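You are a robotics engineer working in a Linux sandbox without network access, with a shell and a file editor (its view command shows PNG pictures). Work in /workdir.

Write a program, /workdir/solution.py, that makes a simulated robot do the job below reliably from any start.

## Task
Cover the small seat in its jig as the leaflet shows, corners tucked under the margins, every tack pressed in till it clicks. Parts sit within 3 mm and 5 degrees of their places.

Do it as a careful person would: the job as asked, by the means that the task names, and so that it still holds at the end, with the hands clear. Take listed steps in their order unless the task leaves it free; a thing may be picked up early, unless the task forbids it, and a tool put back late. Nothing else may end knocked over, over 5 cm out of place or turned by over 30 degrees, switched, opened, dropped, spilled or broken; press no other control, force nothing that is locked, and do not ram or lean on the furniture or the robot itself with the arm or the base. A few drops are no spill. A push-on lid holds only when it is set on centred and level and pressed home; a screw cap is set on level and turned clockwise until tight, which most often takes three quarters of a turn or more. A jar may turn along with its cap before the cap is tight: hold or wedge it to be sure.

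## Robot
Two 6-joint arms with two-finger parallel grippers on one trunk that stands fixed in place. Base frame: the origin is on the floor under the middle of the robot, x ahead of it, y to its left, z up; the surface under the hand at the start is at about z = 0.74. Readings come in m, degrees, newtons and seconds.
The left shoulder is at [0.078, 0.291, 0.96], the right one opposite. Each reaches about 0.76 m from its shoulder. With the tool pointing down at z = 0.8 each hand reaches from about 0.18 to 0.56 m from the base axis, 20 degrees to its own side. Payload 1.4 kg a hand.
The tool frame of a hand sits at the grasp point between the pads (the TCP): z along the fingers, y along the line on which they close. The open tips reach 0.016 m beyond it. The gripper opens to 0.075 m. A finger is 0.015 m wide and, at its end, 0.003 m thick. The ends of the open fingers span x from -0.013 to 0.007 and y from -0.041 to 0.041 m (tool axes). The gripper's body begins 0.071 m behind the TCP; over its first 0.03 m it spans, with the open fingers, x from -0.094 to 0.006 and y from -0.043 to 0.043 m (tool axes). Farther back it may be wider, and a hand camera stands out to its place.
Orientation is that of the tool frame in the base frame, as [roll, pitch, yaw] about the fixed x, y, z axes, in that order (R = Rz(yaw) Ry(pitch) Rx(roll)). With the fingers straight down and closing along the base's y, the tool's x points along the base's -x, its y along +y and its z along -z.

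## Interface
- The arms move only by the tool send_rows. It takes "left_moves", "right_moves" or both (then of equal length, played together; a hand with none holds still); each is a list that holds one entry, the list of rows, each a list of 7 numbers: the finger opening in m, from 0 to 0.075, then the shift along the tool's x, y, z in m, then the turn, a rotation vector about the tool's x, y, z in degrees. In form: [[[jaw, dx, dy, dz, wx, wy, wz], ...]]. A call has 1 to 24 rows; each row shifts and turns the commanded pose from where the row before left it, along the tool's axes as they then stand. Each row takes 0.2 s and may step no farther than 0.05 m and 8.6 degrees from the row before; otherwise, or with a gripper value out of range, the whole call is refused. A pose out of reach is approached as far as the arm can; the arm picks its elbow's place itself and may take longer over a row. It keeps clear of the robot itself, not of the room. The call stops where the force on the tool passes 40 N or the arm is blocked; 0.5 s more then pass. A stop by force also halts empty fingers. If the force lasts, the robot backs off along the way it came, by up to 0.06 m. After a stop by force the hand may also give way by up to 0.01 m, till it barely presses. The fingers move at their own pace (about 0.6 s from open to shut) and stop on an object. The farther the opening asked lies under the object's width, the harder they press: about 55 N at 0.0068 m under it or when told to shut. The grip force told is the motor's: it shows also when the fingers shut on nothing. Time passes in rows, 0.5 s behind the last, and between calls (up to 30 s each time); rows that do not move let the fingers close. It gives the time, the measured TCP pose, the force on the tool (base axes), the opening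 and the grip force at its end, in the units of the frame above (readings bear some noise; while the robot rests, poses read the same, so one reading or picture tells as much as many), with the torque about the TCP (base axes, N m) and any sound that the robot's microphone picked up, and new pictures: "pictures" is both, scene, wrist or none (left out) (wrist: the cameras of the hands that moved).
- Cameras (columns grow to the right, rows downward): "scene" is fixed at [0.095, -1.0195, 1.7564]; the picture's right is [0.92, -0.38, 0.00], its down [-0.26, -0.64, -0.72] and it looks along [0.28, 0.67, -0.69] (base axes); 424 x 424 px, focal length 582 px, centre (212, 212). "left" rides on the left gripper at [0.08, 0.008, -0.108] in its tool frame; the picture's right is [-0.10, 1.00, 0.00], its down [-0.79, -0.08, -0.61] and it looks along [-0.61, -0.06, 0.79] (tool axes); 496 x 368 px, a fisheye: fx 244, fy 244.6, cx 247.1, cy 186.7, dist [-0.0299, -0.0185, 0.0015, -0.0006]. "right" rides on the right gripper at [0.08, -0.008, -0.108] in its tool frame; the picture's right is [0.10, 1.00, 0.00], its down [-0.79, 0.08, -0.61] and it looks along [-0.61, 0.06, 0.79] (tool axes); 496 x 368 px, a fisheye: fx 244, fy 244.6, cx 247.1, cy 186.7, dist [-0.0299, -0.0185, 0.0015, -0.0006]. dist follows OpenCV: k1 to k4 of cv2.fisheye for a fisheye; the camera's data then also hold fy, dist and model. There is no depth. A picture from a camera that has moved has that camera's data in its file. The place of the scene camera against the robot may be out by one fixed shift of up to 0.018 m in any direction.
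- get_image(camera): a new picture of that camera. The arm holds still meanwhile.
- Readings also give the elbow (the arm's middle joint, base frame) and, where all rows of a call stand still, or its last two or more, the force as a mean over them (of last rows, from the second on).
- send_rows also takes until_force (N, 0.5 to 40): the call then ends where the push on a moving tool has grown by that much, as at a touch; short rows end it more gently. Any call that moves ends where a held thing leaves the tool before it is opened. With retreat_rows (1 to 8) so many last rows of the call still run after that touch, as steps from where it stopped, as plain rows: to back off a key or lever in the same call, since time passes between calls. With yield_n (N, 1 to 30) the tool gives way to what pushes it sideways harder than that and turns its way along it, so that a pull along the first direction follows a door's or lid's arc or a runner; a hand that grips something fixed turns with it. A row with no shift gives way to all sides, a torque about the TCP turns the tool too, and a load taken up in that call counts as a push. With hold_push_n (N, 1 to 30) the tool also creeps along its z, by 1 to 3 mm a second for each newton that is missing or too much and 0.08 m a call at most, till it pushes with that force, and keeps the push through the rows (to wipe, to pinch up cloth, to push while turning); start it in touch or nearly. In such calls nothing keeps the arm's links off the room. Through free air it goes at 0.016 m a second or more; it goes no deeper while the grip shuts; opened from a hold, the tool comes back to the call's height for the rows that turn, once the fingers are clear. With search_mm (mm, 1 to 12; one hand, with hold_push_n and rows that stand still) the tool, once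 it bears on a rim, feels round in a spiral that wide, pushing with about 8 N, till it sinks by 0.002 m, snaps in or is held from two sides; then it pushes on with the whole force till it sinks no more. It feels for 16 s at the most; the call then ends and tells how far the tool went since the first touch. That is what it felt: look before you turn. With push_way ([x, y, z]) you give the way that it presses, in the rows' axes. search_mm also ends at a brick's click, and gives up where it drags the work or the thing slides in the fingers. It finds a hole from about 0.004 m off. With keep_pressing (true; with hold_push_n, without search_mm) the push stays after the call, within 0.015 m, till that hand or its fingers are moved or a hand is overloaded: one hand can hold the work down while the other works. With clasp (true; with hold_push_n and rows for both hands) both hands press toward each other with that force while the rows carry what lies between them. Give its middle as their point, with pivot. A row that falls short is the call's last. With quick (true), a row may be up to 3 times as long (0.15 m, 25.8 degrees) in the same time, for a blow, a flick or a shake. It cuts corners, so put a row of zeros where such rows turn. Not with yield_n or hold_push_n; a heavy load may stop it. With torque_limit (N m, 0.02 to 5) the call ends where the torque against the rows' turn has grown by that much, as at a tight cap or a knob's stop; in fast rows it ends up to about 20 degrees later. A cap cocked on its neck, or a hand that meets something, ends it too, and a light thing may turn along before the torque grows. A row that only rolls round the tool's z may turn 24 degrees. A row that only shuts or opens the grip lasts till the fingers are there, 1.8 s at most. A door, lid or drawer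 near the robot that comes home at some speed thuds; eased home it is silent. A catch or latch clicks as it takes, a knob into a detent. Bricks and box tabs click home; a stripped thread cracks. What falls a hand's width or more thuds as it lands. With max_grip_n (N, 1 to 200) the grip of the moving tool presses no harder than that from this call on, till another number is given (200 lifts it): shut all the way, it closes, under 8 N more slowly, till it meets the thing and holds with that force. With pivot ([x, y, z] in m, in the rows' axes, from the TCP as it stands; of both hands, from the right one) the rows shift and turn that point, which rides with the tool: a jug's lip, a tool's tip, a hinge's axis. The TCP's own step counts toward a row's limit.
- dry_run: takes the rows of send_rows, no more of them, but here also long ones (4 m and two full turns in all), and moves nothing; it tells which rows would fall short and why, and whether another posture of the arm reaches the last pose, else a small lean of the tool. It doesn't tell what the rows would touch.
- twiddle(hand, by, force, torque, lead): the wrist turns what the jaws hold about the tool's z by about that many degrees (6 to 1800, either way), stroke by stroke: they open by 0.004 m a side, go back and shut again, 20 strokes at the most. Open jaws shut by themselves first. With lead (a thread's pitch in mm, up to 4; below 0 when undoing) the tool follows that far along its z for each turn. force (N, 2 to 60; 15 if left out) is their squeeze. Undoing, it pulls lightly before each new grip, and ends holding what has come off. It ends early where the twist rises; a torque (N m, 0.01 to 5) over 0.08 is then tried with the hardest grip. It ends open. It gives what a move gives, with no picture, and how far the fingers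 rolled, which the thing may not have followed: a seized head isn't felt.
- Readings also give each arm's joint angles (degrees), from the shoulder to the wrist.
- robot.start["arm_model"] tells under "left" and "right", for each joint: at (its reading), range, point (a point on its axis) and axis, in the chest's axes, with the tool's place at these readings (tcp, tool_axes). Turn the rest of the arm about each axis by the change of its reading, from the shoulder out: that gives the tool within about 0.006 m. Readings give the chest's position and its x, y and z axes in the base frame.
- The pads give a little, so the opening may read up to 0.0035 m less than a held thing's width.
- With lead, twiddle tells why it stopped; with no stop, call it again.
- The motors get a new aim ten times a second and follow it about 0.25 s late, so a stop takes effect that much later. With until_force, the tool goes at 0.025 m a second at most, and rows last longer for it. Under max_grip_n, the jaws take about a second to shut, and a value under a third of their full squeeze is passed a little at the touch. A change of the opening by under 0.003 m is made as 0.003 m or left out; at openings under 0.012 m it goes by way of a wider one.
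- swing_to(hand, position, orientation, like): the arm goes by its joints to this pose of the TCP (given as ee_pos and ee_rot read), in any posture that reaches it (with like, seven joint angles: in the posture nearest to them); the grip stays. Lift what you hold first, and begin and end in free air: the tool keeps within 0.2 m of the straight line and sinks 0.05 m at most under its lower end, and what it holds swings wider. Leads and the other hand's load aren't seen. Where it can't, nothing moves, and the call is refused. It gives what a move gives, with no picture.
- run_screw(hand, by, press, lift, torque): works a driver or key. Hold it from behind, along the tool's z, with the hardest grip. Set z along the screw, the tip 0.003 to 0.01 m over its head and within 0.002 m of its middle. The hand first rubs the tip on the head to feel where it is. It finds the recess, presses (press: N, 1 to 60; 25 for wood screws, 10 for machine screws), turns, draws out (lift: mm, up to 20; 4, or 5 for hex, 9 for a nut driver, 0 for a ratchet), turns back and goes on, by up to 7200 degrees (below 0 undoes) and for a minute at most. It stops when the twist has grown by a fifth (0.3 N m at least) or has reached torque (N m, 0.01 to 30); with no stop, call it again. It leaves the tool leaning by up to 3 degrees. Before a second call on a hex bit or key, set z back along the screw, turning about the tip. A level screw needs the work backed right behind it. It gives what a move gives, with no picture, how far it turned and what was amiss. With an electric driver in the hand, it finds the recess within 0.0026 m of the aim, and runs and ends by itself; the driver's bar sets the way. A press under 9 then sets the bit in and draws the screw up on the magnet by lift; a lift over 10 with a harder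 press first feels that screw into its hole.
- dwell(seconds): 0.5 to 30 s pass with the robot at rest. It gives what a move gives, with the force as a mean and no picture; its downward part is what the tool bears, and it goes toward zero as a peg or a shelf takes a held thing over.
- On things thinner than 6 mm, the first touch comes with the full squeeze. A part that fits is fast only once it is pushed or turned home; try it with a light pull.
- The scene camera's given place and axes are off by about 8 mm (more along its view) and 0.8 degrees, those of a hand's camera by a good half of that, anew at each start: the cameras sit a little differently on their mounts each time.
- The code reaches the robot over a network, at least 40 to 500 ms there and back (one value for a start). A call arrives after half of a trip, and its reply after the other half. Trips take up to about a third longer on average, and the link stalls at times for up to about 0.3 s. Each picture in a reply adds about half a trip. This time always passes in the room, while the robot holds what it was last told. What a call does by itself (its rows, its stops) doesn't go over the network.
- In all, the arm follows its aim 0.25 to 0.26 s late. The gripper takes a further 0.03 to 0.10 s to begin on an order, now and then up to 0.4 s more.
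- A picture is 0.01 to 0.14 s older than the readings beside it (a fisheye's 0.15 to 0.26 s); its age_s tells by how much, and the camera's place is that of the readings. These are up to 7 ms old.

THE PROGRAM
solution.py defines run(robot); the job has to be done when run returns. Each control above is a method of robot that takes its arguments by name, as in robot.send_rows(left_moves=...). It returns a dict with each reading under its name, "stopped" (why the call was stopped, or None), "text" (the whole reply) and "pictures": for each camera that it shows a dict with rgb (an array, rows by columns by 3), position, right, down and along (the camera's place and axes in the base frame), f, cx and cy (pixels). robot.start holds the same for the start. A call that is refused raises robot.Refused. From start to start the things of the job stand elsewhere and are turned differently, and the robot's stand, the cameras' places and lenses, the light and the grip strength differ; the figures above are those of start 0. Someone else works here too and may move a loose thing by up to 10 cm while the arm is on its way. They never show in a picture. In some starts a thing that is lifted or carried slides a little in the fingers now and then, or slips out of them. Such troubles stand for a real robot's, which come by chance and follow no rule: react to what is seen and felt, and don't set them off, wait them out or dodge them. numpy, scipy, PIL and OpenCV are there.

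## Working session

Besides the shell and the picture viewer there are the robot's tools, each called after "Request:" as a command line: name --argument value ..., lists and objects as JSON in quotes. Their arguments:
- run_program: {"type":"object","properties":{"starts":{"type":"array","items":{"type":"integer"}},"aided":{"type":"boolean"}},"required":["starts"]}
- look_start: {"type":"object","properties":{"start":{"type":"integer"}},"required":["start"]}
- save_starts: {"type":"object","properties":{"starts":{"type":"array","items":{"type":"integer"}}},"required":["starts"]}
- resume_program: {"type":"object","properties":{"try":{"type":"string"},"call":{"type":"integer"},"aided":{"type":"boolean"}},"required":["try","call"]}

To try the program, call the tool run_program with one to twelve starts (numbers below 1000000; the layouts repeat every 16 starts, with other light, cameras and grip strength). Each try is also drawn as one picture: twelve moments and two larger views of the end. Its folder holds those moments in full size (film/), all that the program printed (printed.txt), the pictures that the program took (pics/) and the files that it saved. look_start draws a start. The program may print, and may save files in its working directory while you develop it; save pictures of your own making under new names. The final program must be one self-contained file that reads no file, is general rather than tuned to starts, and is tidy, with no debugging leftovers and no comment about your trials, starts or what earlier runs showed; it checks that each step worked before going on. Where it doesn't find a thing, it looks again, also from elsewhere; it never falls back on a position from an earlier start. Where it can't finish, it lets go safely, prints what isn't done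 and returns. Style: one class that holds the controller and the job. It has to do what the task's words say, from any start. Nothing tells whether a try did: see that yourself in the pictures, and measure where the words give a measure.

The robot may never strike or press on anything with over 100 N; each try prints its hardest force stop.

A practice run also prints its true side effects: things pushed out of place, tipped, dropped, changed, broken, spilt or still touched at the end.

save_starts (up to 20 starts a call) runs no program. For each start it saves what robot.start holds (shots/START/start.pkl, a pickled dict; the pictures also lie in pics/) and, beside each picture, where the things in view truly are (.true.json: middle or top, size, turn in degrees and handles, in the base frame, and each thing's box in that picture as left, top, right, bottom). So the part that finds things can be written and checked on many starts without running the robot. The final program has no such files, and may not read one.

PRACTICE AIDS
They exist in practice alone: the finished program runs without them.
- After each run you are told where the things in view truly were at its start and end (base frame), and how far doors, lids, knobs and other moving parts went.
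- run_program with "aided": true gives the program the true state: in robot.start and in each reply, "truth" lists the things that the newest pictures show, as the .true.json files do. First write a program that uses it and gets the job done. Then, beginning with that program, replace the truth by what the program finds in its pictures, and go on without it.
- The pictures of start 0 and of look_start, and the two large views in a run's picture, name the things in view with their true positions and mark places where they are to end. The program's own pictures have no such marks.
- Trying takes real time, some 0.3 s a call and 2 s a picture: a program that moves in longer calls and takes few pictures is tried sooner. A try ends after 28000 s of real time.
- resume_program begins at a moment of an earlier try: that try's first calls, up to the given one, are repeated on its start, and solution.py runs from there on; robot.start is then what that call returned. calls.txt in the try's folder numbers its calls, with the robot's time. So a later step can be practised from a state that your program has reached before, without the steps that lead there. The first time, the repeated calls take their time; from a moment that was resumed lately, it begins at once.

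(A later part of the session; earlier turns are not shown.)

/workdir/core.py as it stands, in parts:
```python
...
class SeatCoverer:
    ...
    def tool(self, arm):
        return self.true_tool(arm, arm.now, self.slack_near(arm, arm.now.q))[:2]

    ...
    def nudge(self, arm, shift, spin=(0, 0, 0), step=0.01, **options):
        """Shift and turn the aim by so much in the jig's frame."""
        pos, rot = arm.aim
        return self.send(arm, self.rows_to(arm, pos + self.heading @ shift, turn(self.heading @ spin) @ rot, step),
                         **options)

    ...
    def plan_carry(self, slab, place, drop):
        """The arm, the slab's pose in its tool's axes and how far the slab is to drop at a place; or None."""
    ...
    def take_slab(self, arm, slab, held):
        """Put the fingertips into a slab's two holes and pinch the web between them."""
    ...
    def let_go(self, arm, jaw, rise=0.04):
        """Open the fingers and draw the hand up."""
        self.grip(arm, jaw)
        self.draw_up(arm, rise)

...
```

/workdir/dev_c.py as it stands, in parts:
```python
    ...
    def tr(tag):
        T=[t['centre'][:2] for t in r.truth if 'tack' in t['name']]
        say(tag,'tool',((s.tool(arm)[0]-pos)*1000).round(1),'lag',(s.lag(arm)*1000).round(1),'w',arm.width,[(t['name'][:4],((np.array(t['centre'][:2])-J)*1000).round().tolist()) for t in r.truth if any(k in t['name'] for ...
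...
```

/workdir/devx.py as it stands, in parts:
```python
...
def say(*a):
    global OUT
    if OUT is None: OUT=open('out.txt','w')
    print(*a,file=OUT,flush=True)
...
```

```bash
cd /workdir && sed -n 1260,1630p core.py
```

```text
        for pitch, distance in ((5, 0.2), (15, 0.2), (25, 0.22), (35, 0.24)):
            rot = attitude(self.radial(arm, place), pitch)
            pos = place - rot @ (arm.camera_pos + distance * np.array([-0.3, 0, 0.954]))
            if self.clearance(pos, rot, 0.075) > 0.02 and self.stretch(arm, pos, rot) < 0.5 and self.reaches(arm, pos, rot, 0):
                return pos, rot
        return None

    def slab_pose(self, arm, slab, held, place, least=0., steepest=20):
        """The tool's pose that has a held slab's lowest edge at a place's height, as level as the reach allows."""
        for tilt in np.radians(np.arange(0, steepest + 1, 2)):
            axes = turn([0, -tilt, 0])
            rot = axes @ held.rot.T
            pos = place + max(slab.half[0] * np.sin(tilt), least) * UP + slab.thickness * axes[:, 2] - rot @ held.pos
            if self.stretch(arm, pos, rot) < 0.508:
                return pos, rot
        return None, None

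    def plan_carry(self, slab, place, drop):
        """The arm, the slab's pose in its tool's axes and how far the slab is to drop at a place; or None."""
        middle, axes = self.fit[slab.part][:3], turn(self.fit[slab.part][3:])
        ways = [(abs(pitch - 25) / 6 + abs(roll) / 5 + tilt / 3 + more / 0.008 + (arm is not self.active) / 2,
                 arm.side, pitch, roll, tilt, drop + more)
                for arm in self.arms.values() for pitch in (0, 10, 18, 25, 28, 31, 33)
                for roll in range(-6, 7, 3) for tilt in (0, 4, 8, 10) for more in (0, 0.008)]
        for _, side, pitch, roll, tilt, fall in sorted(ways):
            arm, (offset, rot) = self.arms[side], slab_hold(pitch, roll, slab.depth)
            held = Bag(pos=-rot.T @ offset, rot=rot.T)
            poses = [(middle + axes @ offset, axes @ rot), self.slab_pose(arm, slab, held, place, fall, tilt),
                     self.slab_pose(arm, slab, held, np.r_[place[:2], CARRY], 0, tilt + 8)]
            if all(pos is not None and self.reaches(arm, pos, rot, 0) and self.clearance(pos, rot, None) > 0.002
                   for pos, rot in poses):
                return arm, held, fall
        return None

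    def take_slab(self, arm, slab, held):
        """Put the fingertips into a slab's two holes and pinch the web between them."""
        def grasp(rise):
            rot = turn(self.fit[slab.part][3:]) @ held.rot.T
            return self.above(arm, self.fit[slab.part][:3] - rot @ held.pos, rot, rise), rot

        self.travel(arm, *grasp(0.055), jaw=0.075)
        if sum(mark[0] == slab.part for mark in self.look(arm).marks) < 2:
            raise Trouble(f'the {slab.name} isn\'t where it was')
        arm.jaw = 0.054
        self.settle(arm, *grasp(slab.depth + 0.007), within=0.001, rows=4)
        self.steer(arm, *grasp(0), rows=4)
        if self.tool(arm)[0][2] > grasp(0)[0][2] + 0.005:
            raise Trouble(f'the fingers don\'t go into the {slab.name}\'s holes')
        if not 0.018 < self.grip(arm, 0, slab.squeeze) < 0.05:
            raise Trouble(f'the fingers don\'t get hold of the {slab.name}')

    def check_hold(self, arm, name, least):
        if arm.width < least or self.reply['stopped']:
            raise Trouble(f'the {name} has left the fingers')

    def see_held_slab(self, arm, slab, held):
        """Measure how a slab hangs in the fingers."""
        self.check_hold(arm, slab.name, 0.015)
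        view = self.picture(arm)
        pos, rot = view.tool_pos, view.tool_rot
        fit = outline_fit(view, slab, pos + rot @ held.pos, rot @ held.rot)
        self.note(arm, 'held', fit)
        if fit is not None:
            shift, spin = rot.T @ (fit[0] - pos) - held.pos, rotvec(rot.T @ fit[1] @ held.rot.T)
            trust = 1 if np.linalg.norm(shift) > 0.003 else 0.6
            held.pos, held.rot = held.pos + trust * shift, turn(trust * spin) @ held.rot

    def lift_slab(self, arm, slab, held):
        """Raise a slab over the flaps, out from under a margin if it lies close to the seat, and level it."""
        _, y, top = self.fit[slab.part][:3]
        aside = np.clip(0.286 - abs(y), 0, 0.025) * np.sign(y) * (abs(y) > 0.2 and top < RIM)
        slab.part = None
        self.boxes.pop(slab.name)
        pos, rot = self.tool(arm)
        steps = ((0, 0.012), (aside, 0.022), (aside, max(CARRY + slab.thickness - top, 0.022)))
        places = [self.above(arm, pos + [0, shift, 0], rot, rise) for shift, rise in steps]
        if any(place is None for place in places):
            places = [self.above(arm, pos, rot, rise) for _, rise in steps]
        self.move(arm, *((place, rot) for place in places), step=0.015)
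        self.see_held_slab(arm, slab, held)
        self.resync(arm)
        pos, rot = self.tool(arm)
        corners = pos + (held.pos + (SLAB_CORNERS - slab.thickness * UP) @ held.rot.T) @ rot.T
        if corners[:, 2].min() < CARRY - 0.014:
            level = self.slab_pose(arm, slab, held, np.r_[corners.mean(0)[:2] - [0.01, 0], CARRY])
            if level[0] is not None and self.reaches(arm, *level, 0):
                self.steer(arm, *level, rows=4)
                self.see_held_slab(arm, slab, held)

    def carry_slab(self, slab, place, drop):
        """Take a slab by its finger holes and let it down at a place, or first where the other arm can get at it."""
        plan = self.plan_carry(slab, place, drop)
        if plan is None:
            place = slab.halfway
            plan = self.plan_carry(slab, place, 0.002)
        if plan is None:
            raise Trouble(f'neither arm can carry the {slab.name} from where it lies')
        arm, held, drop = plan
        self.use(arm)
        self.note(arm, 'plan', arm.side, np.degrees(np.arcsin(held.rot[2, :2])), drop, place)
        self.take_slab(arm, slab, held)
        start = self.tool(arm)
        self.lift_slab(arm, slab, held)

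        def over(height, least=0.):
            return self.slab_pose(arm, slab, held, np.r_[place[:2], height], least)

        across = over(CARRY - self.lag(arm)[2] - 0.004)
        if across[0] is None:
            self.move(arm, (start[0] + 0.005 * UP, start[1]), step=0.015)
            raise Trouble(f'the {slab.name} hangs askew')
        self.move(arm, across, step=0.025)
        self.see_held_slab(arm, slab, held)
        self.steer(arm, *over(CARRY - 0.012))
        self.see_held_slab(arm, slab, held)
        self.close_in(arm, *over(RIM + 0.008), rows=6, give=0.006)
        self.check_hold(arm, slab.name, 0.015)
        self.note(arm, 'entry', over(RIM + 0.008)[0])
        self.steer(arm, *over(place[2] - 0.001, drop), rows=12, swirl=0.0008)
        if not drop and not self.reply['stopped']:
            self.ease(arm, self.goal(arm, *over(place[2] - 0.001)).pos - arm.aim[0], np.zeros(3), rows=16, swirl=0.002)
        self.note(arm, 'down')

    def let_go(self, arm, jaw, rise=0.04):
        """Open the fingers and draw the hand up."""
        self.grip(arm, jaw)
        self.draw_up(arm, rise)

    def draw_up(self, arm, rise):
        pos, rot = self.tool(arm)
        if np.linalg.norm(self.lag(arm)) > 0.008:
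            self.send(arm, self.rows_to(arm, arm.now.pos, arm.now.rot, 0.012))
        if pos[2] < 0.12:
            place = self.above(arm, pos, rot, rise)
            self.nudge(arm, rise * UP if place is None else place - pos, step=0.012)

    def seat_slab(self, slab):
        """Bring a slab into the seat. If it keeps lying high, it is taken out and the linen is spread again."""
        around, lowerings = slab.home, 0
        for _ in range(14):
            if slab.part is None:
                self.find_slab(slab, around)
            pose = self.fit[slab.part]
            self.note(self.active, 'found', pose)
            low = pose[2] < slab.seated + 0.004
            if low and np.linalg.norm(pose[:2]) < 0.0028 and np.abs(pose[3:]).max() < 0.04:
                self.boxes.pop(slab.name)
                self.floor = slab.seated
                return
            around = pose[:3].copy()
            try:
                if lowerings < 2 or low and abs(pose[1]) < 0.05:
                    self.carry_slab(slab, self.floor * UP, slab.drop)
                    lowerings += abs(self.tool(self.active)[0][1]) < 0.05
                elif abs(pose[1]) < 0.24:
                    self.carry_slab(slab, slab.halfway, 0.002)
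                else:
                    lowerings = 0
                    for flap in self.margins + self.corners:
                        self.attempt(self.spread, flap)
                    continue
            except Trouble as trouble:
                print(f'{trouble}; looking again')
            if slab.part is None:
                around = np.r_[self.tool(self.active)[0][:2], slab.seated]
                for flap in self.corners + self.margins:
                    self.set_flap(flap, -47, 9)
            slab.part = None
            self.let_go(self.active, 0.053)
            self.loosen()
        raise Trouble(f'the {slab.name} doesn\'t sit in the middle of the seat')

    # ---------------------------------------------------------------- the corners and the margins

    def plan_sweep(self, flap, sense):
        """The arm, the tool's axes and the way for shut fingers that sweep a flap in and lay it flat (sense 1), or out.

        Fingers that overhang the flap or point at its hinge tend to jam it.
        """
        ways, push = [], sense * flap.inward
        for arm in self.arms.values():
            radial = self.radial(arm, flap.pivot)
            for turned, pitch, roll in product(range(-120, 121, 15), (-25, -12, 0, 12, 24, 34, 42, 48, 53), (0, 15, -15)):
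                rot = attitude(radial + turned, pitch, roll)
                points = SHUT_FINGERS @ rot.T
                height, ahead = points[:, 2] - points[:, 2].min(), points @ push
                edge, higher = (np.where(height < limit, ahead, -1).argmax() for limit in (0.009, 0.025))
                overhang = np.degrees(np.arctan((ahead[higher] - ahead[edge]) / 0.016))
                cost = (max(overhang, 8) / 12 + 5 * max(rot[:, 2] @ flap.inward + 0.25 * (sense < 0), 0)
                        + abs(turned) / 90 + abs(roll) / 30 + abs(pitch - 12) / 60 + (arm is not self.active) / 2)
                ways.append((cost, arm, rot, points[edge], points[height.argmin()], overhang))
        for _, arm, rot, edge, tip, overhang in sorted(ways, key=lambda way: way[0]):
            reach = 0.0315 - 0.002 * (overhang > 30) - 0.001 * min(flap.tries, 2) - 0.003 * (sense < 0)
            angles = np.linspace(-70 if overhang < 25 else -60, 15, 6) if sense > 0 else np.linspace(100, -35, 9)
            sweep = [(0.047, angles[0] + 20 * (sense < 0))] + [(reach, angle) for angle in angles]
            for along in (0,) if not len(flap.eyelets) else (0.03, -0.03, flap.half - 0.017, 0.017 - flap.half):
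                hinge = flap.pivot + along * flap.axis
                way = [hinge + radius * turn(np.radians(angle) * flap.axis) @ UP - edge for radius, angle in sweep]
                if sense > 0:
                    way += [hinge + inward * flap.inward + up * UP - tip for inward, up in ((0.016, 0.013), (0.022, 0.))]
                way = [np.maximum(pos, [-1, -1, self.floor + 0.001 - tip[2]]) for pos in way]
                way.insert(0, way[0] + (0.03 if sense > 0 else 0.06) * UP)
                if (all(self.stretch(arm, pos, rot) < 0.506 for pos in way)
                        and all(self.clearance(pos + 0.002 * UP, rot, 0., RIM) > 0.0028 for pos in way if sense > 0)
                        and all(self.clearance(pos, rot, None) > 0.002 for pos in way)
                        and all(self.reaches(arm, way[k], rot, 0) for k in (0, 1, -1))):
                    return arm, rot, way
        raise Trouble(f'neither hand can get at the {flap.name}')

    def sweep(self, flap, sense):
        box = self.boxes.pop(flap.name, [])
        arm, rot, way = self.plan_sweep(flap, sense)
        self.use(arm)
        self.note(arm, 'fold', flap.name, arm.side, np.round(way[1], 3), np.round(rot[:, 2], 2), np.round(rot[:, 0], 2))
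        self.boxes[flap.name] = box
        self.travel(arm, way[0], rot, jaw=0.)
        self.settle(arm, way[1], rot, within=0.002, rows=4)
        self.move(arm, *((pos, rot) for pos in way[2:]), step=0.006)
        return arm

    def spread(self, flap):
        """Turn a flap back out, in case a slab has brushed it in."""
        self.set_flap(flap, 0, 45)
        flap.part = None
        self.draw_up(self.sweep(flap, -1), 0.03)
        self.set_flap(flap, -47, 9)

    def fold(self, flap):
        """Sweep a flap in from outside and press it down on the ply."""
        arm = self.sweep(flap, 1)
        self.nudge(arm, -0.004 * UP, rest=1)
        self.nudge(arm, 0.03 * UP)
        self.set_flap(flap, 91.3, 1.5)
        self.boxes.pop(flap.name)

    def lies_flat(self, view, flap):
        """Whether a margin's eyelets show flat on the ply, or a corner's linen covers it."""
        if len(flap.eyelets):
            return sum(mark[0] == flap.part for mark in view.marks) >= 2
        pixels = project(view, [flap.pivot + inward * flap.inward + along * flap.axis
                                for inward in (0.018, 0.022, 0.026) for along in (-0.003, 0, 0.003)])
        shares = looks_like('linen', view, sample(view.rgb, pixels)) * sample(view.free, pixels)
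        self.note(self.active, 'corner', flap.name, shares.mean())
        return shares.mean() > 0.7

    def fold_flaps(self, flaps):
        for _ in range(4):
            for flap in flaps:
                try:
                    self.fold(flap)
                except Trouble as trouble:
                    print(f'{trouble}; trying again')
                    self.let_go(self.active, 0.)
                    self.set_flap(flap, 91.3, 1.5)
                flap.tries += 1
            self.loosen()
            for place in [np.array([0.01, 0, RIM])] + [flap.pivot + 0.02 * flap.inward for flap in flaps]:
                view = self.look_at(place) if flaps else None
                flaps = [flap for flap in flaps if view is None or not self.lies_flat(view, flap)]
            if not flaps:
                return
            for flap in flaps:
                self.set_flap(flap, 0, 45)
                flap.part = None
        raise Trouble(f'the {flaps[0].name} doesn\'t stay down')

    # ---------------------------------------------------------------- tacks

    def grasps(self, tack):
        """Ways to take a tack, each with its merit: across the head, by the pin or end to end."""
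        if abs(tack.axis[2]) > 0.85:
            yaws = range(-165, 181, 15)
            ways = list(product(['head'], yaws, [0], [(0.028, 0, 0), (0.022, 0, 0), (0.028, -0.004, 0)]))
            ways += product(['pin'] if tack.axis[2] > 0 else [], yaws, [0.0135], [(0.018, 0, 0)])
        else:
            yaws = bearing(tack.axis) + np.array([0, 180])
            jaws = [(0.028, 0, 0)] + [(0.022, 0, aside) for aside in (0, 0.002, -0.002, 0.0035, -0.0035, 0.005, -0.005)]
            ways = list(product(['head'], yaws, (0, 0.003, -0.003), jaws))
            ways += product(['pin'], yaws, (0.012, 0.015, 0.018), [(0.014, 0, 0), (0.009, 0, 0)])
            ways += product(['ends'], yaws + 90, [0.007], [(0.032, ahead, 0) for ahead in (0, 0.003, -0.003)])
        for kind, yaw, along, (jaw, ahead, aside) in ways:
            point = tack.head + along * tack.axis + about_z(yaw) @ [ahead, aside, 0]
            depth = min(0.0045 if kind == 'pin' else 0.006, point[2] - tack.ground - 0.0012)
            for pitch in PITCHES:
                rot = attitude(yaw, pitch)
                pos = point - rot @ [-0.002 + 0.005 * np.sin(np.radians(pitch)), 0, 0.013]
                pos[2] = point[2] - depth + finger_extent(rot, -UP)
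                gap = self.clearance(pos, rot, jaw, tack.ground, tack)
                if gap > -0.001 - 0.0004 * min(tack.tries, 3):
                    merit = (1000 * min(gap, 0.0035) - {'head': 0, 'pin': 1.2, 'ends': 1.5}[kind] - abs(pitch - 5) / 60
                             - 150 * (abs(along) * (kind == 'head') + abs(ahead)) - 50 * abs(aside) + 20 * jaw)
                    yield Bag(kind=kind, pos=pos, rot=rot, jaw=jaw, yaw=yaw, pitch=pitch, merit=merit)

    def steep_grasp(self, arm, tack):
        """A grasp from which the hand can go on to hold the tack pin down over the seat, or None."""
        if tack.axis[2] < -0.9:
            grasps = [grasp for grasp in self.grasps(tack) if grasp.pitch > 45]
            grasps.sort(key=lambda grasp: abs(wrap(grasp.yaw - self.radial(arm, tack.head))) / 60 - grasp.merit)
            return next((grasp for grasp in grasps if self.reaches(arm, grasp.pos, grasp.rot)), None)
        if abs(tack.axis[2]) > 0.1 or tack.ground > 0:
            return None
        rot = attitude(bearing(-tack.axis), -STEEP)
        pos = tack.head + tack.axis * (0.0055 - finger_extent(rot, tack.axis))
        pos[2] = tack.ground + 0.0015 + finger_extent(rot, -UP)
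        if self.clearance(pos, rot, 0.027, tack.ground) > 0.002 and self.reaches(arm, pos, rot):
            return Bag(kind='head', pos=pos, rot=rot, jaw=0.027)
        return None

    def lay_bys(self, arm, start):
        """Free places on the mat, the handiest first, where a tack would lie right for an arm's steep grasp.

        With no arm named, the tack may lie any way.
        """
        spots = [np.array([x, y, HEAD_RADIUS]) for x in (-0.16, -0.18, -0.09) for y in np.arange(-0.42, 0.43, 0.03)]
        spots.sort(key=lambda spot: np.linalg.norm(spot) + 0.5 * np.linalg.norm(spot - start) + 0.1 * (spot[0] < -0.17))
        for head in spots:
            near = min([np.linalg.norm(tack.head - head) for tack in self.tacks], default=1)
            if near < 0.04 or box_gaps(head[None], self.obstacles()[2:]).min() < 0.022:
                continue
            yaws = np.arange(-133, 134, 7) if arm else np.array([90, -90, 45, -45, 135, -135])
            if arm:
                suits = [all(self.steep_grasp(arm, Bag(head=head + [shift, 0, 0], axis=tack_axis(yaw, 0), ground=0.))
                             for shift in (0.005, -0.005)) for yaw in yaws]
                leeway = distance_transform_cdt(np.r_[False, suits, False])[1:-1]
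                yaws = [yaws[k] for k in np.argsort(-leeway) if leeway[k] > 1][:4]
            for yaw in yaws:
                yield Bag(head=head, axis=tack_axis(yaw, 0), ground=0., tries=0)

    def lay_pose(self, arm, held, place, margin=0.0025):
        """The tool's pose that lays a held tack on its side at a place, or None."""
        for pitch in lay_pitches(held):
            rot = attitude(bearing(place.axis) - bearing(attitude(0, pitch) @ held.axis), pitch)
            pos = place.head - rot @ held.head
            pos[2] = 0.001 + max(tack_extent(rot @ held.axis, -UP) - (rot @ held.head)[2], finger_extent(rot, -UP))
            if self.clearance(pos, rot, 0.034, 0.) > margin and self.reaches(arm, pos, rot):
                return pos, rot
        return None

    def note_tacks(self, view, place):
        """Renew the list of loose tacks by a picture; it is trusted most round the place that it is aimed at."""
        taken = [self.hole_place(index) for index, state in enumerate(self.holes) if state != 'empty']
        taken += list(self.on_part(self.ply.part, FINGER_HOLES))
        seen = [tack for tack in self.see_tacks(view) if tack.head[0] < MAT_BACK
                and np.linalg.norm((taken - tack.head)[:, :2], axis=1).min() > 0.018]
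        for tack in seen:
            tack.tries = max([old.tries for old in self.tacks + self.phantoms
                              if np.linalg.norm(old.head - tack.head) < 0.018], default=2 * (tack.ground == RIM))
        unseen = [old for old in self.tacks if all(np.linalg.norm(old.head - tack.head) > 0.018 for tack in seen)]
        self.tacks = seen
        for old in unseen:
            if np.linalg.norm((old.head - place)[:2]) > 0.05 or self.patch(view, old.head).seen < 0.8:
                self.tacks.append(old)
            else:
                old.tries += 1
                self.phantoms.append(old)

    def view_ground(self, place, distance, turned=0):
        """Look down on a place for tacks; returns the picture, or None if neither arm gets there."""
        arms = self.nearest_arms(place + [0, 0.06 if self.active.side == 'left' else -0.06, 0])
        for arm in arms:
            if self.visit(arm, self.vantage(arm, place, distance, turned), 0.06):
                view = self.look(arm)
                self.note_tacks(view, place)
                return view
        return None

    def seek_tacks(self, times):
        """Look over the front of the table; from the second time on farther afield and from other sides."""
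        for side in (-1, 1) if self.active.side == 'right' else (1, -1):
            for x, y in TACK_GROUNDS if times else TACK_GROUNDS[:3]:
                if side * y > TABLE_END:
```

```bash
cd /workdir && sed -n 1630,1975p core.py
```

```text
                if side * y > TABLE_END:
                    self.view_ground(np.array([x, side * y, 0.]), 0.23, side * (0, 0, 45, -45)[times % 4])

    def inspect(self, tack):
        """Look closely at a tack; from further sides unless it is plain how it lies."""
        last = None
        for turned in np.roll([0, 60, -60], -int(tack.tries > 1) * int(tack.tries)):
            place = tack.head
            view = self.view_ground(place, 0.17, turned)
            if view is None:
                continue
            tack = min(self.tacks, key=lambda other: np.linalg.norm(other.head - place), default=None)
            if tack is None or np.linalg.norm(tack.head - place) > 0.03:
                raise Trouble('a tack isn\'t where it was')
            self.note(self.active, 'inspect', tack, round(tack.score, 2), round(bearing(tack.axis)))
            plain = tack.score > 0.9 and abs(tack.axis[2]) < 0.1 and unit(view.pos - tack.head)[2] > 0.9
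            if plain or last is not None and last.axis @ tack.axis > 0.98:
                return tack
            last = tack
        raise Trouble('it isn\'t clear how a tack lies')

    def take_tack(self, arm, tack, grasp):
        """Take a tack and note its pose in the tool's axes."""
        self.use(arm)
        over = grasp.pos + (0.032 if tack.axis[2] > 0.5 else 0.026) * UP
        self.travel(arm, over, grasp.rot, jaw=grasp.jaw)
        self.close_in(arm, over, grasp.rot, within=0.003)
        view = self.look(arm)
        hidden = self.patch(view, tack.head).seen < 0.45
        again = tack if hidden else self.fit_tack(view, project(view, tack.head), like=tack)
        if again.score < 0.45 or np.linalg.norm(again.head - tack.head) > (0.009 if again.score > 0.8 else 0.006):
            raise Trouble('a tack has moved')
        self.note(arm, 'again', again, grasp.kind, round(again.score, 2), np.round((again.head - tack.head) * 1000, 1))
        pos = grasp.pos + again.head - tack.head
        self.settle(arm, pos + (0.018 if tack.axis[2] > 0.5 else 0.012) * UP, grasp.rot, rows=2)
        self.steer(arm, pos, grasp.rot, rows=5)
        self.grip(arm, 0., 25)
        if abs(arm.width - GRIP_WIDTHS[grasp.kind]) > 0.0017:
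            raise Trouble('the fingers don\'t get hold of a tack')
        self.tacks = [other for other in self.tacks if other is not tack]
        arm.held = held = self.in_hand(Bag(head=again.head, axis=tack.axis), *self.tool(arm))
        held.width, held.tries, held.mishaps = arm.width, tack.tries, 0
        if grasp.kind != 'ends':
            held.head[1], held.axis = 0, unit(held.axis * [1, 0, 1])
        self.nudge(arm, 0.025 * UP)
        self.note(arm, 'lifted', held, np.round(held.head * 1000, 1))
        self.check_hold(arm, 'tack', held.width - 0.002)

    @staticmethod
    def in_hand(tack, pos, rot):
        return Bag(head=rot.T @ (tack.head - pos), axis=rot.T @ tack.axis)

    def lay_down(self, arm, places):
        """Lay the held tack down at the first of some places that suits the way it is held; returns that place."""
        for place in chain(islice(places, 40), self.lay_bys(None, self.tool(arm)[0])):
            pose = self.lay_pose(arm, arm.held, place, 0.0015)
            if pose is not None:
                break
        else:
            raise Trouble('there is no room to lay a tack down')
        self.travel(arm, pose[0] + 0.02 * UP, pose[1])
        self.check_hold(arm, 'tack', arm.held.width - 0.002)
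        self.steer(arm, *pose, rows=4)
        place.tries, arm.held = arm.held.tries, None
        self.tacks.append(place)
        self.let_go(arm, arm.width + 0.012)
        return place

    def plan_shift(self, tack):
        """The arm and the grasp that take a tack, and lay-bys for it: if it can be, those of an arm with eyelets to fill."""
        pin_down = Bag(head=np.array([0., 0., 0.009]), axis=attitude(0, 90 - STEEP).T @ -UP)
        arms = self.nearest_arms(tack.head)
        grasps = {(grasp.kind, grasp.yaw, grasp.pitch): grasp
                  for grasp in sorted(self.grasps(tack), key=lambda grasp: grasp.merit)
                  if lay_pitches(self.in_hand(tack, grasp.pos, grasp.rot))}
        ways = sorted(product(grasps.values(), arms), key=lambda way: (way[1] is not arms[0]) - way[0].merit)
        ways = list(islice(((grasp, arm) for grasp, arm in ways if self.reaches(arm, grasp.pos, grasp.rot, 0.032)
                            and self.clearance(grasp.pos + 0.026 * UP, grasp.rot, grasp.jaw) > 0.003), 24))
        ways = ways[min(max(tack.tries - 2, 0), len(ways) // 2):]
        users = [arm for arm in arms if self.choose_hole(arm, pin_down) is not None]
        everyone, self.tacks = self.tacks, [other for other in self.tacks if other is not tack]
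        try:
            for user in users + [None]:
                places = self.lay_bys(user, tack.head)
                for grasp, arm in ways:
                    places, trials = tee(places)
                    held = self.in_hand(tack, grasp.pos, grasp.rot)
                    if any(self.lay_pose(arm, held, place) for place in islice(trials, 40)):
                        self.note(arm, 'shift', grasp.kind, round(grasp.yaw), grasp.pitch, round(grasp.merit, 1), user and user.side)
                        return arm, grasp, places
        finally:
            self.tacks = everyone
        raise Trouble('neither hand can get at a tack')

    def hole_place(self, index):
        """The mouth of an eyelet, as far over toward the hole beneath as is of use."""
        hole = self.on_part(self.ply.part, PLY_HOLES[index])
        eyelets = np.vstack([self.on_part(flap.part, flap.eyelets) for flap in self.margins])
        eyelet = eyelets[np.linalg.norm(eyelets - hole, axis=1).argmin()]
        return np.r_[(0.6 * hole + 0.4 * eyelet)[:2], RIM + 0.001]

    def insert_pose(self, arm, held, index):
        """The tool's pose that has a held tack's point at the mouth of an eyelet, or None."""
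        hole, pitch = self.hole_place(index), min(np.degrees(np.arctan2(held.axis[0], held.axis[2])), 53)
        for turned in (0, 15, -15, 30, -30, 45, -45):
            rot = attitude(self.radial(arm, hole) + turned, pitch)
            pos = hole - rot @ (held.head + PIN_END * held.axis)
            if (self.clearance(pos - 0.009 * UP, rot, 0.027, RIM) > 0.003 and self.stretch(arm, pos, rot) < 0.503
                    and self.reaches(arm, pos - 0.01 * UP, rot, 0.06)):
                return pos, rot
        return None

    def choose_hole(self, arm, held):
        """The empty eyelet that an arm should fill next: its own side and the back come first."""
        side = 1 if arm.side == 'left' else -1
        order = np.argsort(-PLY_HOLES @ [0.7, side, 0] + 0.3 * self.misses)
        return next((int(i) for i in order if self.holes[i] == 'empty' and self.insert_pose(arm, held, i)), None)

    def insert_tack(self, arm, index):
        """Stand the held tack in an eyelet, feeling round for the opening."""
        held = arm.held
        pos, rot = self.insert_pose(arm, held, index) or (None, None)
        self.goal(arm, pos, rot)
        self.travel(arm, pos + 0.05 * UP, rot)
        self.look(arm)
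        self.note(arm, 'carried', held, index)
        mouth = self.hole_place(index) - rot @ (held.head + PIN_END * held.axis)
        ahead = unit(rot[:, 2] * [1, 1, 0])
        for along, aside in FEELERS:
            self.check_hold(arm, 'tack', held.width - 0.002)
            pos = mouth + along * ahead + aside * np.cross(UP, ahead)
            self.settle(arm, pos + 0.004 * UP, rot, rows=2 if along or aside else 5)
            self.note(arm, 'over', held, np.round(self.hole_place(index) * 1000, 1))
            self.steer(arm, pos - 0.005 * UP, rot, rows=4)
            if self.tool(arm)[0][2] > pos[2] - 0.003:
                self.ease(arm, np.zeros(3), np.zeros(3), rows=10, swirl=0.002)
            if self.tool(arm)[0][2] < pos[2] - 0.003:
                self.ease(arm, -0.006 * UP, np.zeros(3), rows=6, swirl=0.001)
            self.note(arm, 'tried', held, round((pos[2] - self.tool(arm)[0][2]) * 1000, 1))
            if self.tool(arm)[0][2] < pos[2] - 0.007 or arm.width < held.width - 0.002:
                arm.held = None
                if self.holes[index] == 'empty':
                    self.holes[index] = 'standing'
                self.let_go(arm, 0.026, 0.025)
                return
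        self.misses[index] += 1
        raise Trouble('a tack doesn\'t go into its eyelet')

    def stand_tack(self, tack):
        """Bring a loose tack into an empty eyelet, by way of a lay-by if it lies awkwardly."""
        for _ in range(3):
            tack = self.inspect(tack)
            for arm in self.nearest_arms(tack.head):
                grasp = self.steep_grasp(arm, tack)
                index = grasp and self.choose_hole(arm, self.in_hand(tack, grasp.pos, grasp.rot))
                if index is not None:
                    self.take_tack(arm, tack, grasp)
                    self.insert_tack(arm, index)
                    return
            arm, grasp, places = self.plan_shift(tack)
            self.take_tack(arm, tack, grasp)
            tack = self.lay_down(arm, places)
        raise Trouble('a tack doesn\'t come to lie right')

    def press_plan(self, index):
        """The arm and the steepest pose that has the ends of its shut fingers on a tack's head."""
        top = np.r_[self.hole_place(index)[:2], TACK_TOP]
        ways = product(self.arms.values(), (5, 15, 22, 28, 33, 38, 43, 48, 53), (0, 20, -20))
        for arm, pitch, turned in sorted(ways, key=lambda way: way[1] + 12 * (way[0] is not self.active)):
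            rot = attitude(self.radial(arm, top) + turned, pitch)
            points = SHUT_FINGERS @ rot.T
            pos = top - points[points[:, 2] < points[:, 2].min() + 0.0003].mean(0)
            if (self.stretch(arm, pos, rot) < 0.495 and self.reaches(arm, pos - 0.01 * UP, rot, 0.045)
                    and self.clearance(pos + 0.006 * UP, rot, 0.) > 0.004 and self.clearance(pos, rot, None) > 0.006):
                self.note(arm, 'press', index, arm.side, pitch, turned)
                return arm, pos, rot
        raise Trouble('neither hand can press a tack')

    def shows_head(self, view, index):
        """Whether a picture shows a tack's head on an eyelet; None where it can't tell."""
        head = np.r_[self.hole_place(index)[:2], TACK_TOP - HEAD_HALF]
        patch = self.patch(view, head)
        if patch.seen < 0.6 or patch.distance > 0.27 or patch.ray[2] > -0.5:
            return None
        score = tack_match(patch, head[None], -UP[None])[0]
        self.note(self.active, 'standing', index, round(score, 2))
        return bool(score > 0)

    def miss_tack(self, index):
        """Note that an eyelet has lost its tack, which may lie close by."""
        self.holes[index] = 'empty'
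        self.misses[index] += 1
        self.tacks.append(Bag(head=self.hole_place(index) + HEAD_RADIUS * UP, axis=UP, ground=RIM, score=0, tries=0))

    def press_tack(self, index):
        """Press a standing tack till it clicks.

        The foam gives under a slow push, so the push is a brisk one. Leaning fingers tend to skid ahead, so they aim at
        the near side of the head and draw back a little.
        """
        arm, pos, rot = self.press_plan(index)
        self.use(arm)
        lean = rot[:, 2] * [1, 1, 0]
        for gap, further in RUN_UPS:
            self.travel(arm, pos + 0.025 * UP, rot, jaw=0.)
            if self.shows_head(self.look(arm), index) is False:
                self.miss_tack(index)
                raise Trouble('a tack doesn\'t stand in its eyelet')
            if self.holes[index] == 'home':
                return
            self.settle(arm, pos + gap * UP - 0.0105 * lean + further * unit(lean), rot, within=0.0012)
            start, axes = arm.aim
            rows = self.rows_to(arm, start - (0.06 + gap) * (UP + 0.4 * self.heading @ lean), axes, 0.15)
            self.send(arm, rows + self.rows_to(arm, start + 0.01 * UP, axes, 0.15), quick=True)
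            self.note(arm, 'jab', gap)
            self.loosen()
            if self.reply['stopped']:
                self.let_go(arm, 0., 0.02)
        if self.holes[index] != 'home':
            self.misses[index] += 1
            raise Trouble('a tack doesn\'t click')

    def recover(self):
        """After a mishap: lay down a tack that is still held, or note about where it fell, and draw the hand up."""
        arm = self.active
        held = arm.held
        if held is not None and arm.width > 0.0012:
            held.mishaps += 1
            if held.mishaps < 4:
                self.draw_up(arm, 0.025)
                self.lay_down(arm, self.lay_bys(arm, self.tool(arm)[0]))
                return
            self.nudge(arm, -self.tool(arm)[0][2] * UP, until_force=10)
        if held is not None:
            below = np.r_[self.tool(arm)[0][:2], 0]
            below[2] = self.ground_under(below) + HEAD_RADIUS
            self.tacks.append(Bag(head=below, axis=UP, ground=0., score=0, tries=0))
        arm.held = None
        self.let_go(arm, min(arm.width + 0.01, 0.075) if arm.jaw < arm.width - 0.002 else arm.jaw, 0.025)

    def check_tacks(self):
        """Look over the seat for a head on every eyelet."""
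        unchecked = list(range(len(self.holes)))
        for index in range(len(self.holes)):
            view = self.look_at(self.hole_place(index) * [0.5, 0.5, 1]) if index in unchecked else None
            for other in list(unchecked) if view else ():
                shows = self.shows_head(view, other)
                if shows is not None:
                    unchecked.remove(other)
                    if not shows:
                        self.miss_tack(other)
        return all(state == 'home' for state in self.holes)

    def set_tacks(self):
        searches = 0
        for _ in range(90):
            tacks = [tack for tack in self.tacks if tack.tries <= 2 * searches]
            standing = [index for index, state in enumerate(self.holes) if state == 'standing' and self.misses[index] < 4]
            try:
                if self.active.held is not None:
                    self.recover()
                elif standing:
                    self.press_tack(standing[0])
                elif 'empty' not in self.holes:
                    if self.check_tacks():
                        return
                    if 'empty' not in self.holes:
                        break
                elif tacks:
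                    side = 1 if self.active.side == 'left' else -1
                    tack = min(tacks, key=lambda tack: tack.tries + abs(tack.head[1]) + 0.8 * (side * tack.head[1] < -0.05))
                    tack.tries += 1
                    self.stand_tack(tack)
                elif searches < 6:
                    searches += 1
                    self.seek_tacks(searches - 1)
                else:
                    break
            except Trouble as trouble:
                print(f'{trouble}; going on')
                self.attempt(self.recover)
        raise Trouble(f'only {self.holes.count("home")} of the {len(self.holes)} tacks have clicked')

    @staticmethod
    def attempt(step, *arguments):
        try:
            step(*arguments)
        except Trouble as trouble:
            print(trouble)

    # ---------------------------------------------------------------- the job

    def slide_seat(self):
        """Take the ply by its finger holes and slide the whole seat to the middle of the jig."""
        plan = self.plan_carry(self.ply, self.foam.seated * UP, 0.)
        if plan is None:
            raise Trouble('neither arm can take the ply')
        arm, held, _ = plan
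        self.use(arm)
        self.take_slab(arm, self.ply, held)
        pos, rot = self.tool(arm)
        offset = np.array([self.fit[self.ply.part][0], (pos + rot @ held.pos)[1], 0.])
        self.close_in(arm, pos - offset, rot, within=0.0005, rows=4)
        self.note(arm, 'slid', offset, self.tool(arm)[0] - pos)
        for thing in [self.ply] + self.margins:
            self.fit[thing.part][:2] -= offset[:2]

    def centre_seat(self):
        """Folding and pressing shove the seat about in its jig; bring it back, and check the tacks once more."""
        for _ in range(3):
            self.note(self.active, 'found', self.fit[self.ply.part])
            if np.linalg.norm(self.fit[self.ply.part][:2]) < 0.0013:
                break
            self.attempt(self.slide_seat)
            self.let_go(self.active, 0.053)
            self.loosen()
            self.set_tacks()
        if np.linalg.norm(self.fit[self.ply.part][:2]) > 0.003:
            raise Trouble('the seat doesn\'t sit in the middle of its jig')

    def prepare(self):
        self.find_jig()
        self.survey()
        for slab in (self.foam, self.ply):
            self.seat_slab(slab)
        self.fold_flaps(self.corners)
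        self.ply.covered = True
        self.fold_flaps(self.margins)

    def run(self):
        try:
            self.prepare()
            self.set_tacks()
            self.centre_seat()
            print('The seat is covered, and all ten tacks have clicked.')
        except Trouble as trouble:
            print(f'Not done: {trouble}.')
            if self.active is not None:
                self.attempt(self.recover)
        if self.active is not None:
            self.attempt(self.park, self.active)
```

```bash
cd /workdir && cat dev_c.py && cat devx.py | head -90 && cat runs/054*/out.txt 2>/dev/null | cut -c1-220 | tail -30; ls runs | tail -12
```

```text
import sys; sys.path.insert(0,'/workdir')
from devx import *
import glob
def job(r):
    s=X.load(r,'/workdir/runs/051_start15/end.pkl'); VERB[0]=0
    J=s.J()[:2]
    def tr(tag):
        T=[t['centre'][:2] for t in r.truth if 'tack' in t['name']]
        say(tag,'tool',((s.tool(arm)[0]-pos)*1000).round(1),'lag',(s.lag(arm)*1000).round(1),'w',arm.width,[(t['name'][:4],((np.array(t['centre'][:2])-J)*1000).round().tolist()) for t in r.truth if any(k in t['name'] for k in ('foam','ply','sewn'))],((np.mean(T,0)-J)*1000).round(1),len(T))
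    s.loosen(); s.look_at(RIM*UP)
    s.ply.depth=0.016
    arm,held,_=s.plan_carry(s.ply,s.foam.seated*UP,0.); s.use(arm); s.take_slab(arm,s.ply,held)
    pos,rot=s.tool(arm); offset=np.array([s.fit[s.ply.part][0],(pos+rot@held.pos)[1],0.]); say(offset); tr('grip')
    for i in range(4):
        s.steer(arm,pos-offset+0.001*UP,rot,rows=14,swirl=0.003,pictures='wrist'); tr(i)
    s.let_go(arm,0.053); s.loosen(); s.look_at(RIM*UP); tr('end'); s.note(s.active,'found',s.fit[s.ply.part])
def run(robot): main(robot,job)
import sys, pickle, os, traceback
sys.path.insert(0,os.environ.get('CORE','/workdir'))
from core import *
np.set_printoptions(precision=4,suppress=True,linewidth=200)
class Rec:
    "records calls"
    def __init__(s,robot):
        s.r=robot; s.start=robot.start; s.Refused=robot.Refused; s.log=[('start',{},robot.start)]; s.n=0; s.truth=robot.start.get('truth')
    def __getattr__(s,name):
        def f(**k):
            r=getattr(s.r,name)(**k); s.n+=1
            s.log.append((name,k,{**r,'text':r['text'][-300:] if r.get('stopped') or r.get('heard') else '','pictures':{c:{**p,'rgb':None} for c,p in (r.get('pictures') or {}).items()}}))
            if 'truth' in r: s.truth=r['truth']
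            if r.get('heard') or r.get('stopped'): say(f'   !{s.n}',r.get('heard'),str(r.get('stopped'))[:100],[l for l in r['text'].split('\n') if l.startswith('stops so')])
            return r
        return f
OUT=None
def say(*a):
    global OUT
    if OUT is None: OUT=open('out.txt','w')
    print(*a,file=OUT,flush=True)
class X(SeatCoverer):
    def tru(s,name):
        return [t for t in s.robot.truth if name in t['name']]
    def loc(s,c): return np.array(c)-s.J()
    def rep(s,arm,tag=''):
        p,R=s.tool(arm); r=s.reply
        extra=[l for l in r['text'].split('\n') if not l.startswith(('left','right','chest','time_s'))]
        say(f'#{s.robot.n}',arm.side[0],tag,'t',round(r['time_s']),'p',np.round(p*1000).astype(int),'w',arm.width,)
    def note(s,arm,tag,*a):
        if tag=='held' and a[0] is not None: a=(np.round(a[0][0]*1000,1),np.degrees(rotvec(a[0][1])).round(1))
        if tag in QUIET: return
        if a and isinstance(a[0],Bag):
            p,R=s.tool(arm) if hasattr(a[0],'width') else (0,np.eye(3))
            h=p+R@a[0].head; ax=R@a[0].axis; s.rep(arm,tag+' '+' '.join(str(x) for x in a[1:])+s.near(h+0.007*ax,ax)); return
        s.rep(arm,tag+' '+' '.join(str(x) for x in a))
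        if tag in ('found',): s.slabs()
    def near(s,p,ax=None):
        if s.robot.truth and s.tru('tack'):
            t=min(s.tru('tack'),key=lambda t:np.linalg.norm(s.loc(t['centre'])-p)); return f" | mid {np.round(p*1000).astype(int)} {round(np.degrees(np.arccos(np.clip(-ax[2],-1,1))))} err {np.round((p-s.loc(t['centre']))*1000,1)} {t['tilt']} |"
        return f" | mid {np.round(p*1000).astype(int)} |"
    def flaps(s): say('   flaps',{t['name'].replace(' linen',''):t['now'] for t in s.tru('linen') if 'now' in t})
    def save(s,name):
        d={k:v for k,v in vars(s).items() if k!='robot'}
        pickle.dump((d,s.robot.n),open(name+'.pkl','wb')); say('CHECKPOINT',name,s.robot.n)
    @classmethod
    def load(cls,robot,path):
        s=cls.__new__(cls); d,n=pickle.load(open(path,'rb')); vars(s).update(d); s.robot=robot; robot.n=n
        s.refresh(); return s
    def refresh(s):
        f=SeatCoverer.__new__(SeatCoverer); f.robot=Bag(start=pickle.load(open('/workdir/shots/0/start.pkl','rb'))); SeatCoverer.__init__(f,f.robot)
        for k,v in vars(f).items():
            if not hasattr(s,k): setattr(s,k,v)
        for a,b in zip(s.corners+s.margins,f.corners+f.margins): a.holes=b.holes
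        for n in ('foam','ply'):
            for k,v in vars(getattr(f,n)).items():
                if k not in ('part','covered'): setattr(getattr(s,n),k,v)
        s.boxes={k:(v if isinstance(v,list) else [v]) for k,v in s.boxes.items() if k not in ('seat','fixtures')}; s.boxes={'fixtures':FIXTURES,**s.boxes}; s.fixtures=FIXTURES
        for n in ('foam','ply'):
            if s.ply.covered: s.boxes.pop(n,None)
        for fl in s.corners+s.margins:
            if not hasattr(fl,'tries'): fl.tries=0
        for n,a in f.arms.items():
            for k,v in vars(a).items():
                if not hasattr(s.arms[n],k): setattr(s.arms[n],k,v)
    def snap(s,side): return s.robot.get_image(camera=side)
    def learn(s,v,m):
        arm=s.arms[v.side]; p0=s.tool(arm)[0]; n=SeatCoverer.learn(s,v,m)
        if VERB[0]: say('   look',v.side,len(m),n,'jump',np.round((s.tool(arm)[0]-p0)*1000,1))
        return n
    def slabs(s):
        if s.robot.truth: say('      truth',[(t['name'][:9],np.round((np.array(t['centre'])-s.J())*1000).tolist(),t['yaw'],t['tilt']) for t in s.tru('foam')+s.tru('ply')],{t['name'].replace(' linen',''):t['now'] for t in s.tru('linen') if abs(t.get('now',-35)+35)>1})
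    def J(s):
        c=np.array([[x,y,0.752] for x in (0.46,0.51,0.56) for y in (0.02,-0.03,-0.08,-0.13,-0.18)])
        return c[np.linalg.norm(c-s.origin,axis=1).argmin()]
VERB=[1]; QUIET={'held','entry','down','corner','pressed','lifted','carried','over'}
def main(robot,f):
    import core,shutil; core.print=say; shutil.copy(core.__file__,'core.py')
    rec=Rec(robot)
    try: f(rec)
    except Exception: say(traceback.format_exc()); print('EXC')
    finally: pickle.dump(rec.log,open('log.pkl','wb'))
def cam_at(s,arm,cam,R):
    return np.array(cam)-R@arm.camera_pos,R

def draw_tacks(s,views,found,name,K=3):
    ims=[]
    for v,ts in zip(views,found):
        for t in ts:
            c=project(v,t.head); x,y=int(c[0]),int(c[1]); r=30
[0.0024 0.0011 0.    ]
grip tool [0. 0. 0.] lag [ 2.8 -0.3 -1.5] w 0.0299 [('firm', [2.0, 1.0]), ('dril', [2.0, 1.0]), ('sewn', [2.0, 1.0])] [2.3 1. ] 10
0 tool [-2.5  0.3  3.4] lag [2.6 1.1 1. ] w 0.0274 [('firm', [1.0, 2.0]), ('dril', [0.0, 2.0]), ('sewn', [0.0, 1.0])] [0. 2.] 10
1 tool [-3.   0.1  5.4] lag [2.  2.2 5.5] w 0.026 [('firm', [1.0, 2.0]), ('dril', [0.0, 2.0]), ('sewn', [0.0, 1.0])] [0. 2.] 10
2 tool [-2.3 -0.2  6.1] lag [ 2.2  2.9 10.7] w 0.0258 [('firm', [1.0, 2.0]), ('dril', [0.0, 2.0]), ('sewn', [0.0, 1.0])] [0. 2.] 10
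3 tool [-2.2 -0.2  5.8] lag [ 2.5  3.7 15.6] w 0.0255 [('firm', [2.0, 2.0]), ('dril', [1.0, 2.0]), ('sewn', [1.0, 1.0])] [0.6 2.3] 10
end tool [-0.9  5.9 85.7] lag [ 2.1  1.2 -0.1] w 0.075 [('firm', [2.0, 2.0]), ('dril', [1.0, 2.0]), ('sewn', [1.0, 1.0])] [0.6 2.3] 10
#607 r found [ 0.0006  0.0021  0.0432 -0.0009  0.0005  0.0019] t 1431 p [ -3   7 131] w 0.075
      truth [('firm foam', [2.0, 2.0, 19.0], -90.0, 0), ('drilled s', [1.0, 2.0, 38.0], -90.0, 0)] {'front margin': 91.1, 'back margin': 91.2, 'left margin': 91.2}
052_start1
052_start12
052_start14
052_start2
052_start4
052_start6
052_start7
052_start909
052_start924
052_start925
053_start15
054_start15
```

```bash
cd /workdir && python - <<'E'
s=open('dev_c.py').read()
a=s.index("    s.ply.depth=0.016"); b=s.index("    s.let_go(arm,0.053)")
s=s[:a]+'''    arm,held,_=s.plan_carry(s.ply,s.foam.seated*UP,0.); s.use(arm); s.take_slab(arm,s.ply,held)
    pos,rot=s.tool(arm); offset=np.array([s.fit[s.ply.part][0],(pos+rot@held.pos)[1],0.]); say(offset); tr('grip')
    for i in range(6):
        s.nudge(arm,(pos-1.3*offset-s.tool(arm)[0])*[1,1,0],rest=2,pictures='wrist'); tr(i)
'''+s[b:]
open('dev_c.py','w').write(s)
E
cp dev_c.py solution.py
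```

```text
(no output)
```

Request:
resume_program --try "051_start15" --call 587 --aided true

```text
start 15: the program ran to its end; ended at 1420 s after 22 calls; force stops 0; side effects: none; picture: runs/055_start15/film.png
truly, at the start (base frame, m): firm foam slab middle [0.535, 0.225, 0.775], turned -90.0 degrees; drilled seat ply middle [0.535, -0.385, 0.765], turned -90.0 degrees; press tack middle [0.343, -0.112, 0.76], turned 83.0 degrees; press tack middle [0.288, 0.077, 0.748], turned -69.0 degrees; press tack middle [0.311, -0.003, 0.76], turned 161.0 degrees; press tack middle [0.406, 0.181, 0.76], turned -154.0 degrees; press tack middle [0.404, 0.387, 0.748], turned -68.0 degrees; press tack middle [0.337, -0.235, 0.76], turned 92.0 degrees; press tack middle [0.348, -0.071, 0.76], turned -105.0 degrees; press tack middle [0.379, -0.201, 0.76], turned -34.0 degrees; press tack middle [0.416, -0.37, 0.76], turned -18.0 degrees; press tack middle [0.303, -0.387, 0.76], turned -45.0 degrees; front linen margin middle [0.404, -0.08, 0.812], turned to -35.1 degrees (shut -60.0, open 93.0); front right linen corner middle [0.418, -0.197, 0.811], turned to -35.1 degrees (shut -60.0, open 93.0); front left linen corner middle [0.418, 0.037, 0.811], turned to -35.1 degrees (shut -60.0, open 93.0); right linen margin middle [0.51, -0.211, 0.812], turned to -35.1 degrees (shut -60.0, open 93.0)
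truly, at the end (base frame, m): firm foam slab middle [0.51, -0.079, 0.771], turned -90.0 degrees; drilled seat ply middle [0.509, -0.08, 0.79], turned -90.0 degrees; press tack middle [0.586, -0.14, 0.798], turned -135.0 degrees; press tack middle [0.539, 0.021, 0.798], turned 141.0 degrees; press tack middle [0.433, -0.081, 0.798], turned -121.0 degrees; press tack middle [0.479, 0.02, 0.798], turned 122.0 degrees; press tack middle [0.433, -0.021, 0.798], turned -175.0 degrees; press tack middle [0.585, -0.08, 0.798], turned -130.0 degrees; press tack middle [0.54, -0.181, 0.797], turned 167.0 degrees; press tack middle [0.48, -0.182, 0.798], turned 169.0 degrees; press tack middle [0.434, -0.141, 0.798], turned 177.0 degrees; press tack middle [0.585, -0.02, 0.798], turned -178.0 degrees; front linen margin middle [0.431, -0.08, 0.798], turned to 91.0 degrees (shut -60.0, open 93.0); back linen margin middle [0.589, -0.079, 0.798], turned to 90.7 degrees (shut -60.0, open 93.0); sewn linen cover middle [0.51, -0.08, 0.774], turned -90.0 degrees; left linen margin middle [0.51, 0.025, 0.798], turned to 90.7 degrees (shut -60.0, open 93.0)
truly, parts that move: front linen margin turns from -60 (shut) to 93 (open) degrees: -35.1 at the start, -35.1 to 91.5 on the way, 91 at the end; front right linen corner turns from -60 (shut) to 93 (open) degrees: -35.1 at the start, -35.1 to 90.9 on the way, 90.9 at the end; front left linen corner turns from -60 (shut) to 93 (open) degrees: -35.1 at the start, -35.1 to 91.7 on the way, 91.7 at the end; right linen margin turns from -60 (shut) to 93 (open) degrees: -35.1 at the start, -35.1 to 91.5 on the way, 91.5 at the end; yellow air stapler magazine slide slides from 0 (shut) to 110 (open) mm: 0 at the start, 0 to 0 on the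 way, 0 at the end; yellow air stapler trigger turns from 0 (shut) to 14 (open) degrees: -0 at the start, -0 to -0 on the way, -0 at the end; left linen margin turns from -60 (shut) to 93 (open) degrees: 92.2 at the start, 90.7 to 92.2 on the way, 90.7 at the end; back linen margin turns from -60 (shut) to 93 (open) degrees: 91.4 at the start, 90.6 to 91.4 on the way, 90.7 at the end
```

```bash
cd /workdir && cut -c1-220 runs/055_start15/out.txt
```

```text
[0.0024 0.0007 0.    ]
grip tool [0. 0. 0.] lag [ 1.3 -0.4 -2.4] w 0.0281 [('firm', [2.0, 2.0]), ('dril', [2.0, 1.0]), ('sewn', [2.0, 1.0])] [2.1 1. ] 10
0 tool [-0.2  0.3  0.2] lag [ 4.2  0.7 -2.1] w 0.0281 [('firm', [2.0, 2.0]), ('dril', [2.0, 1.0]), ('sewn', [2.0, 1.0])] [2.1 0.7] 10
1 tool [-0.8  0.1  0.8] lag [ 6.5  1.7 -1.5] w 0.0278 [('firm', [2.0, 2.0]), ('dril', [2.0, 1.0]), ('sewn', [1.0, 1.0])] [2.  0.5] 10
2 tool [-2.8 -0.9  0.5] lag [ 6.7  1.7 -1.7] w 0.0278 [('firm', [0.0, 1.0]), ('dril', [0.0, 0.0]), ('sewn', [0.0, 0.0])] [-0.2 -0.3] 10
3 tool [-2.9 -1.   0.5] lag [ 6.9  1.6 -1.7] w 0.0278 [('firm', [0.0, 1.0]), ('dril', [0.0, 0.0]), ('sewn', [0.0, 0.0])] [-0.4 -0.3] 10
4 tool [-3.  -1.   0.4] lag [ 7.   1.4 -1.8] w 0.0278 [('firm', [0.0, 1.0]), ('dril', [0.0, 0.0]), ('sewn', [0.0, 0.0])] [-0.4 -0.5] 10
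5 tool [-3.2 -0.8  0.3] lag [ 6.9  1.5 -1.9] w 0.0278 [('firm', [0.0, 1.0]), ('dril', [0.0, 0.0]), ('sewn', [0.0, 0.0])] [-0.5 -0.5] 10
end tool [-1.   6.5 81.8] lag [ 1.8  0.8 -1.2] w 0.0747 [('firm', [0.0, 1.0]), ('dril', [-1.0, 0.0]), ('sewn', [0.0, 0.0])] [-0.6 -0.5] 10
#609 r found [-0.0002 -0.0006  0.0432 -0.0009  0.0005  0.0019] t 1420 p [ -4   7 130] w 0.0747
      truth [('firm foam', [0.0, 1.0, 19.0], -90.0, 0), ('drilled s', [-1.0, 0.0, 38.0], -90.0, 0)] {'front margin': 91.0, 'back margin': 90.7, 'left margin': 90.7}
```

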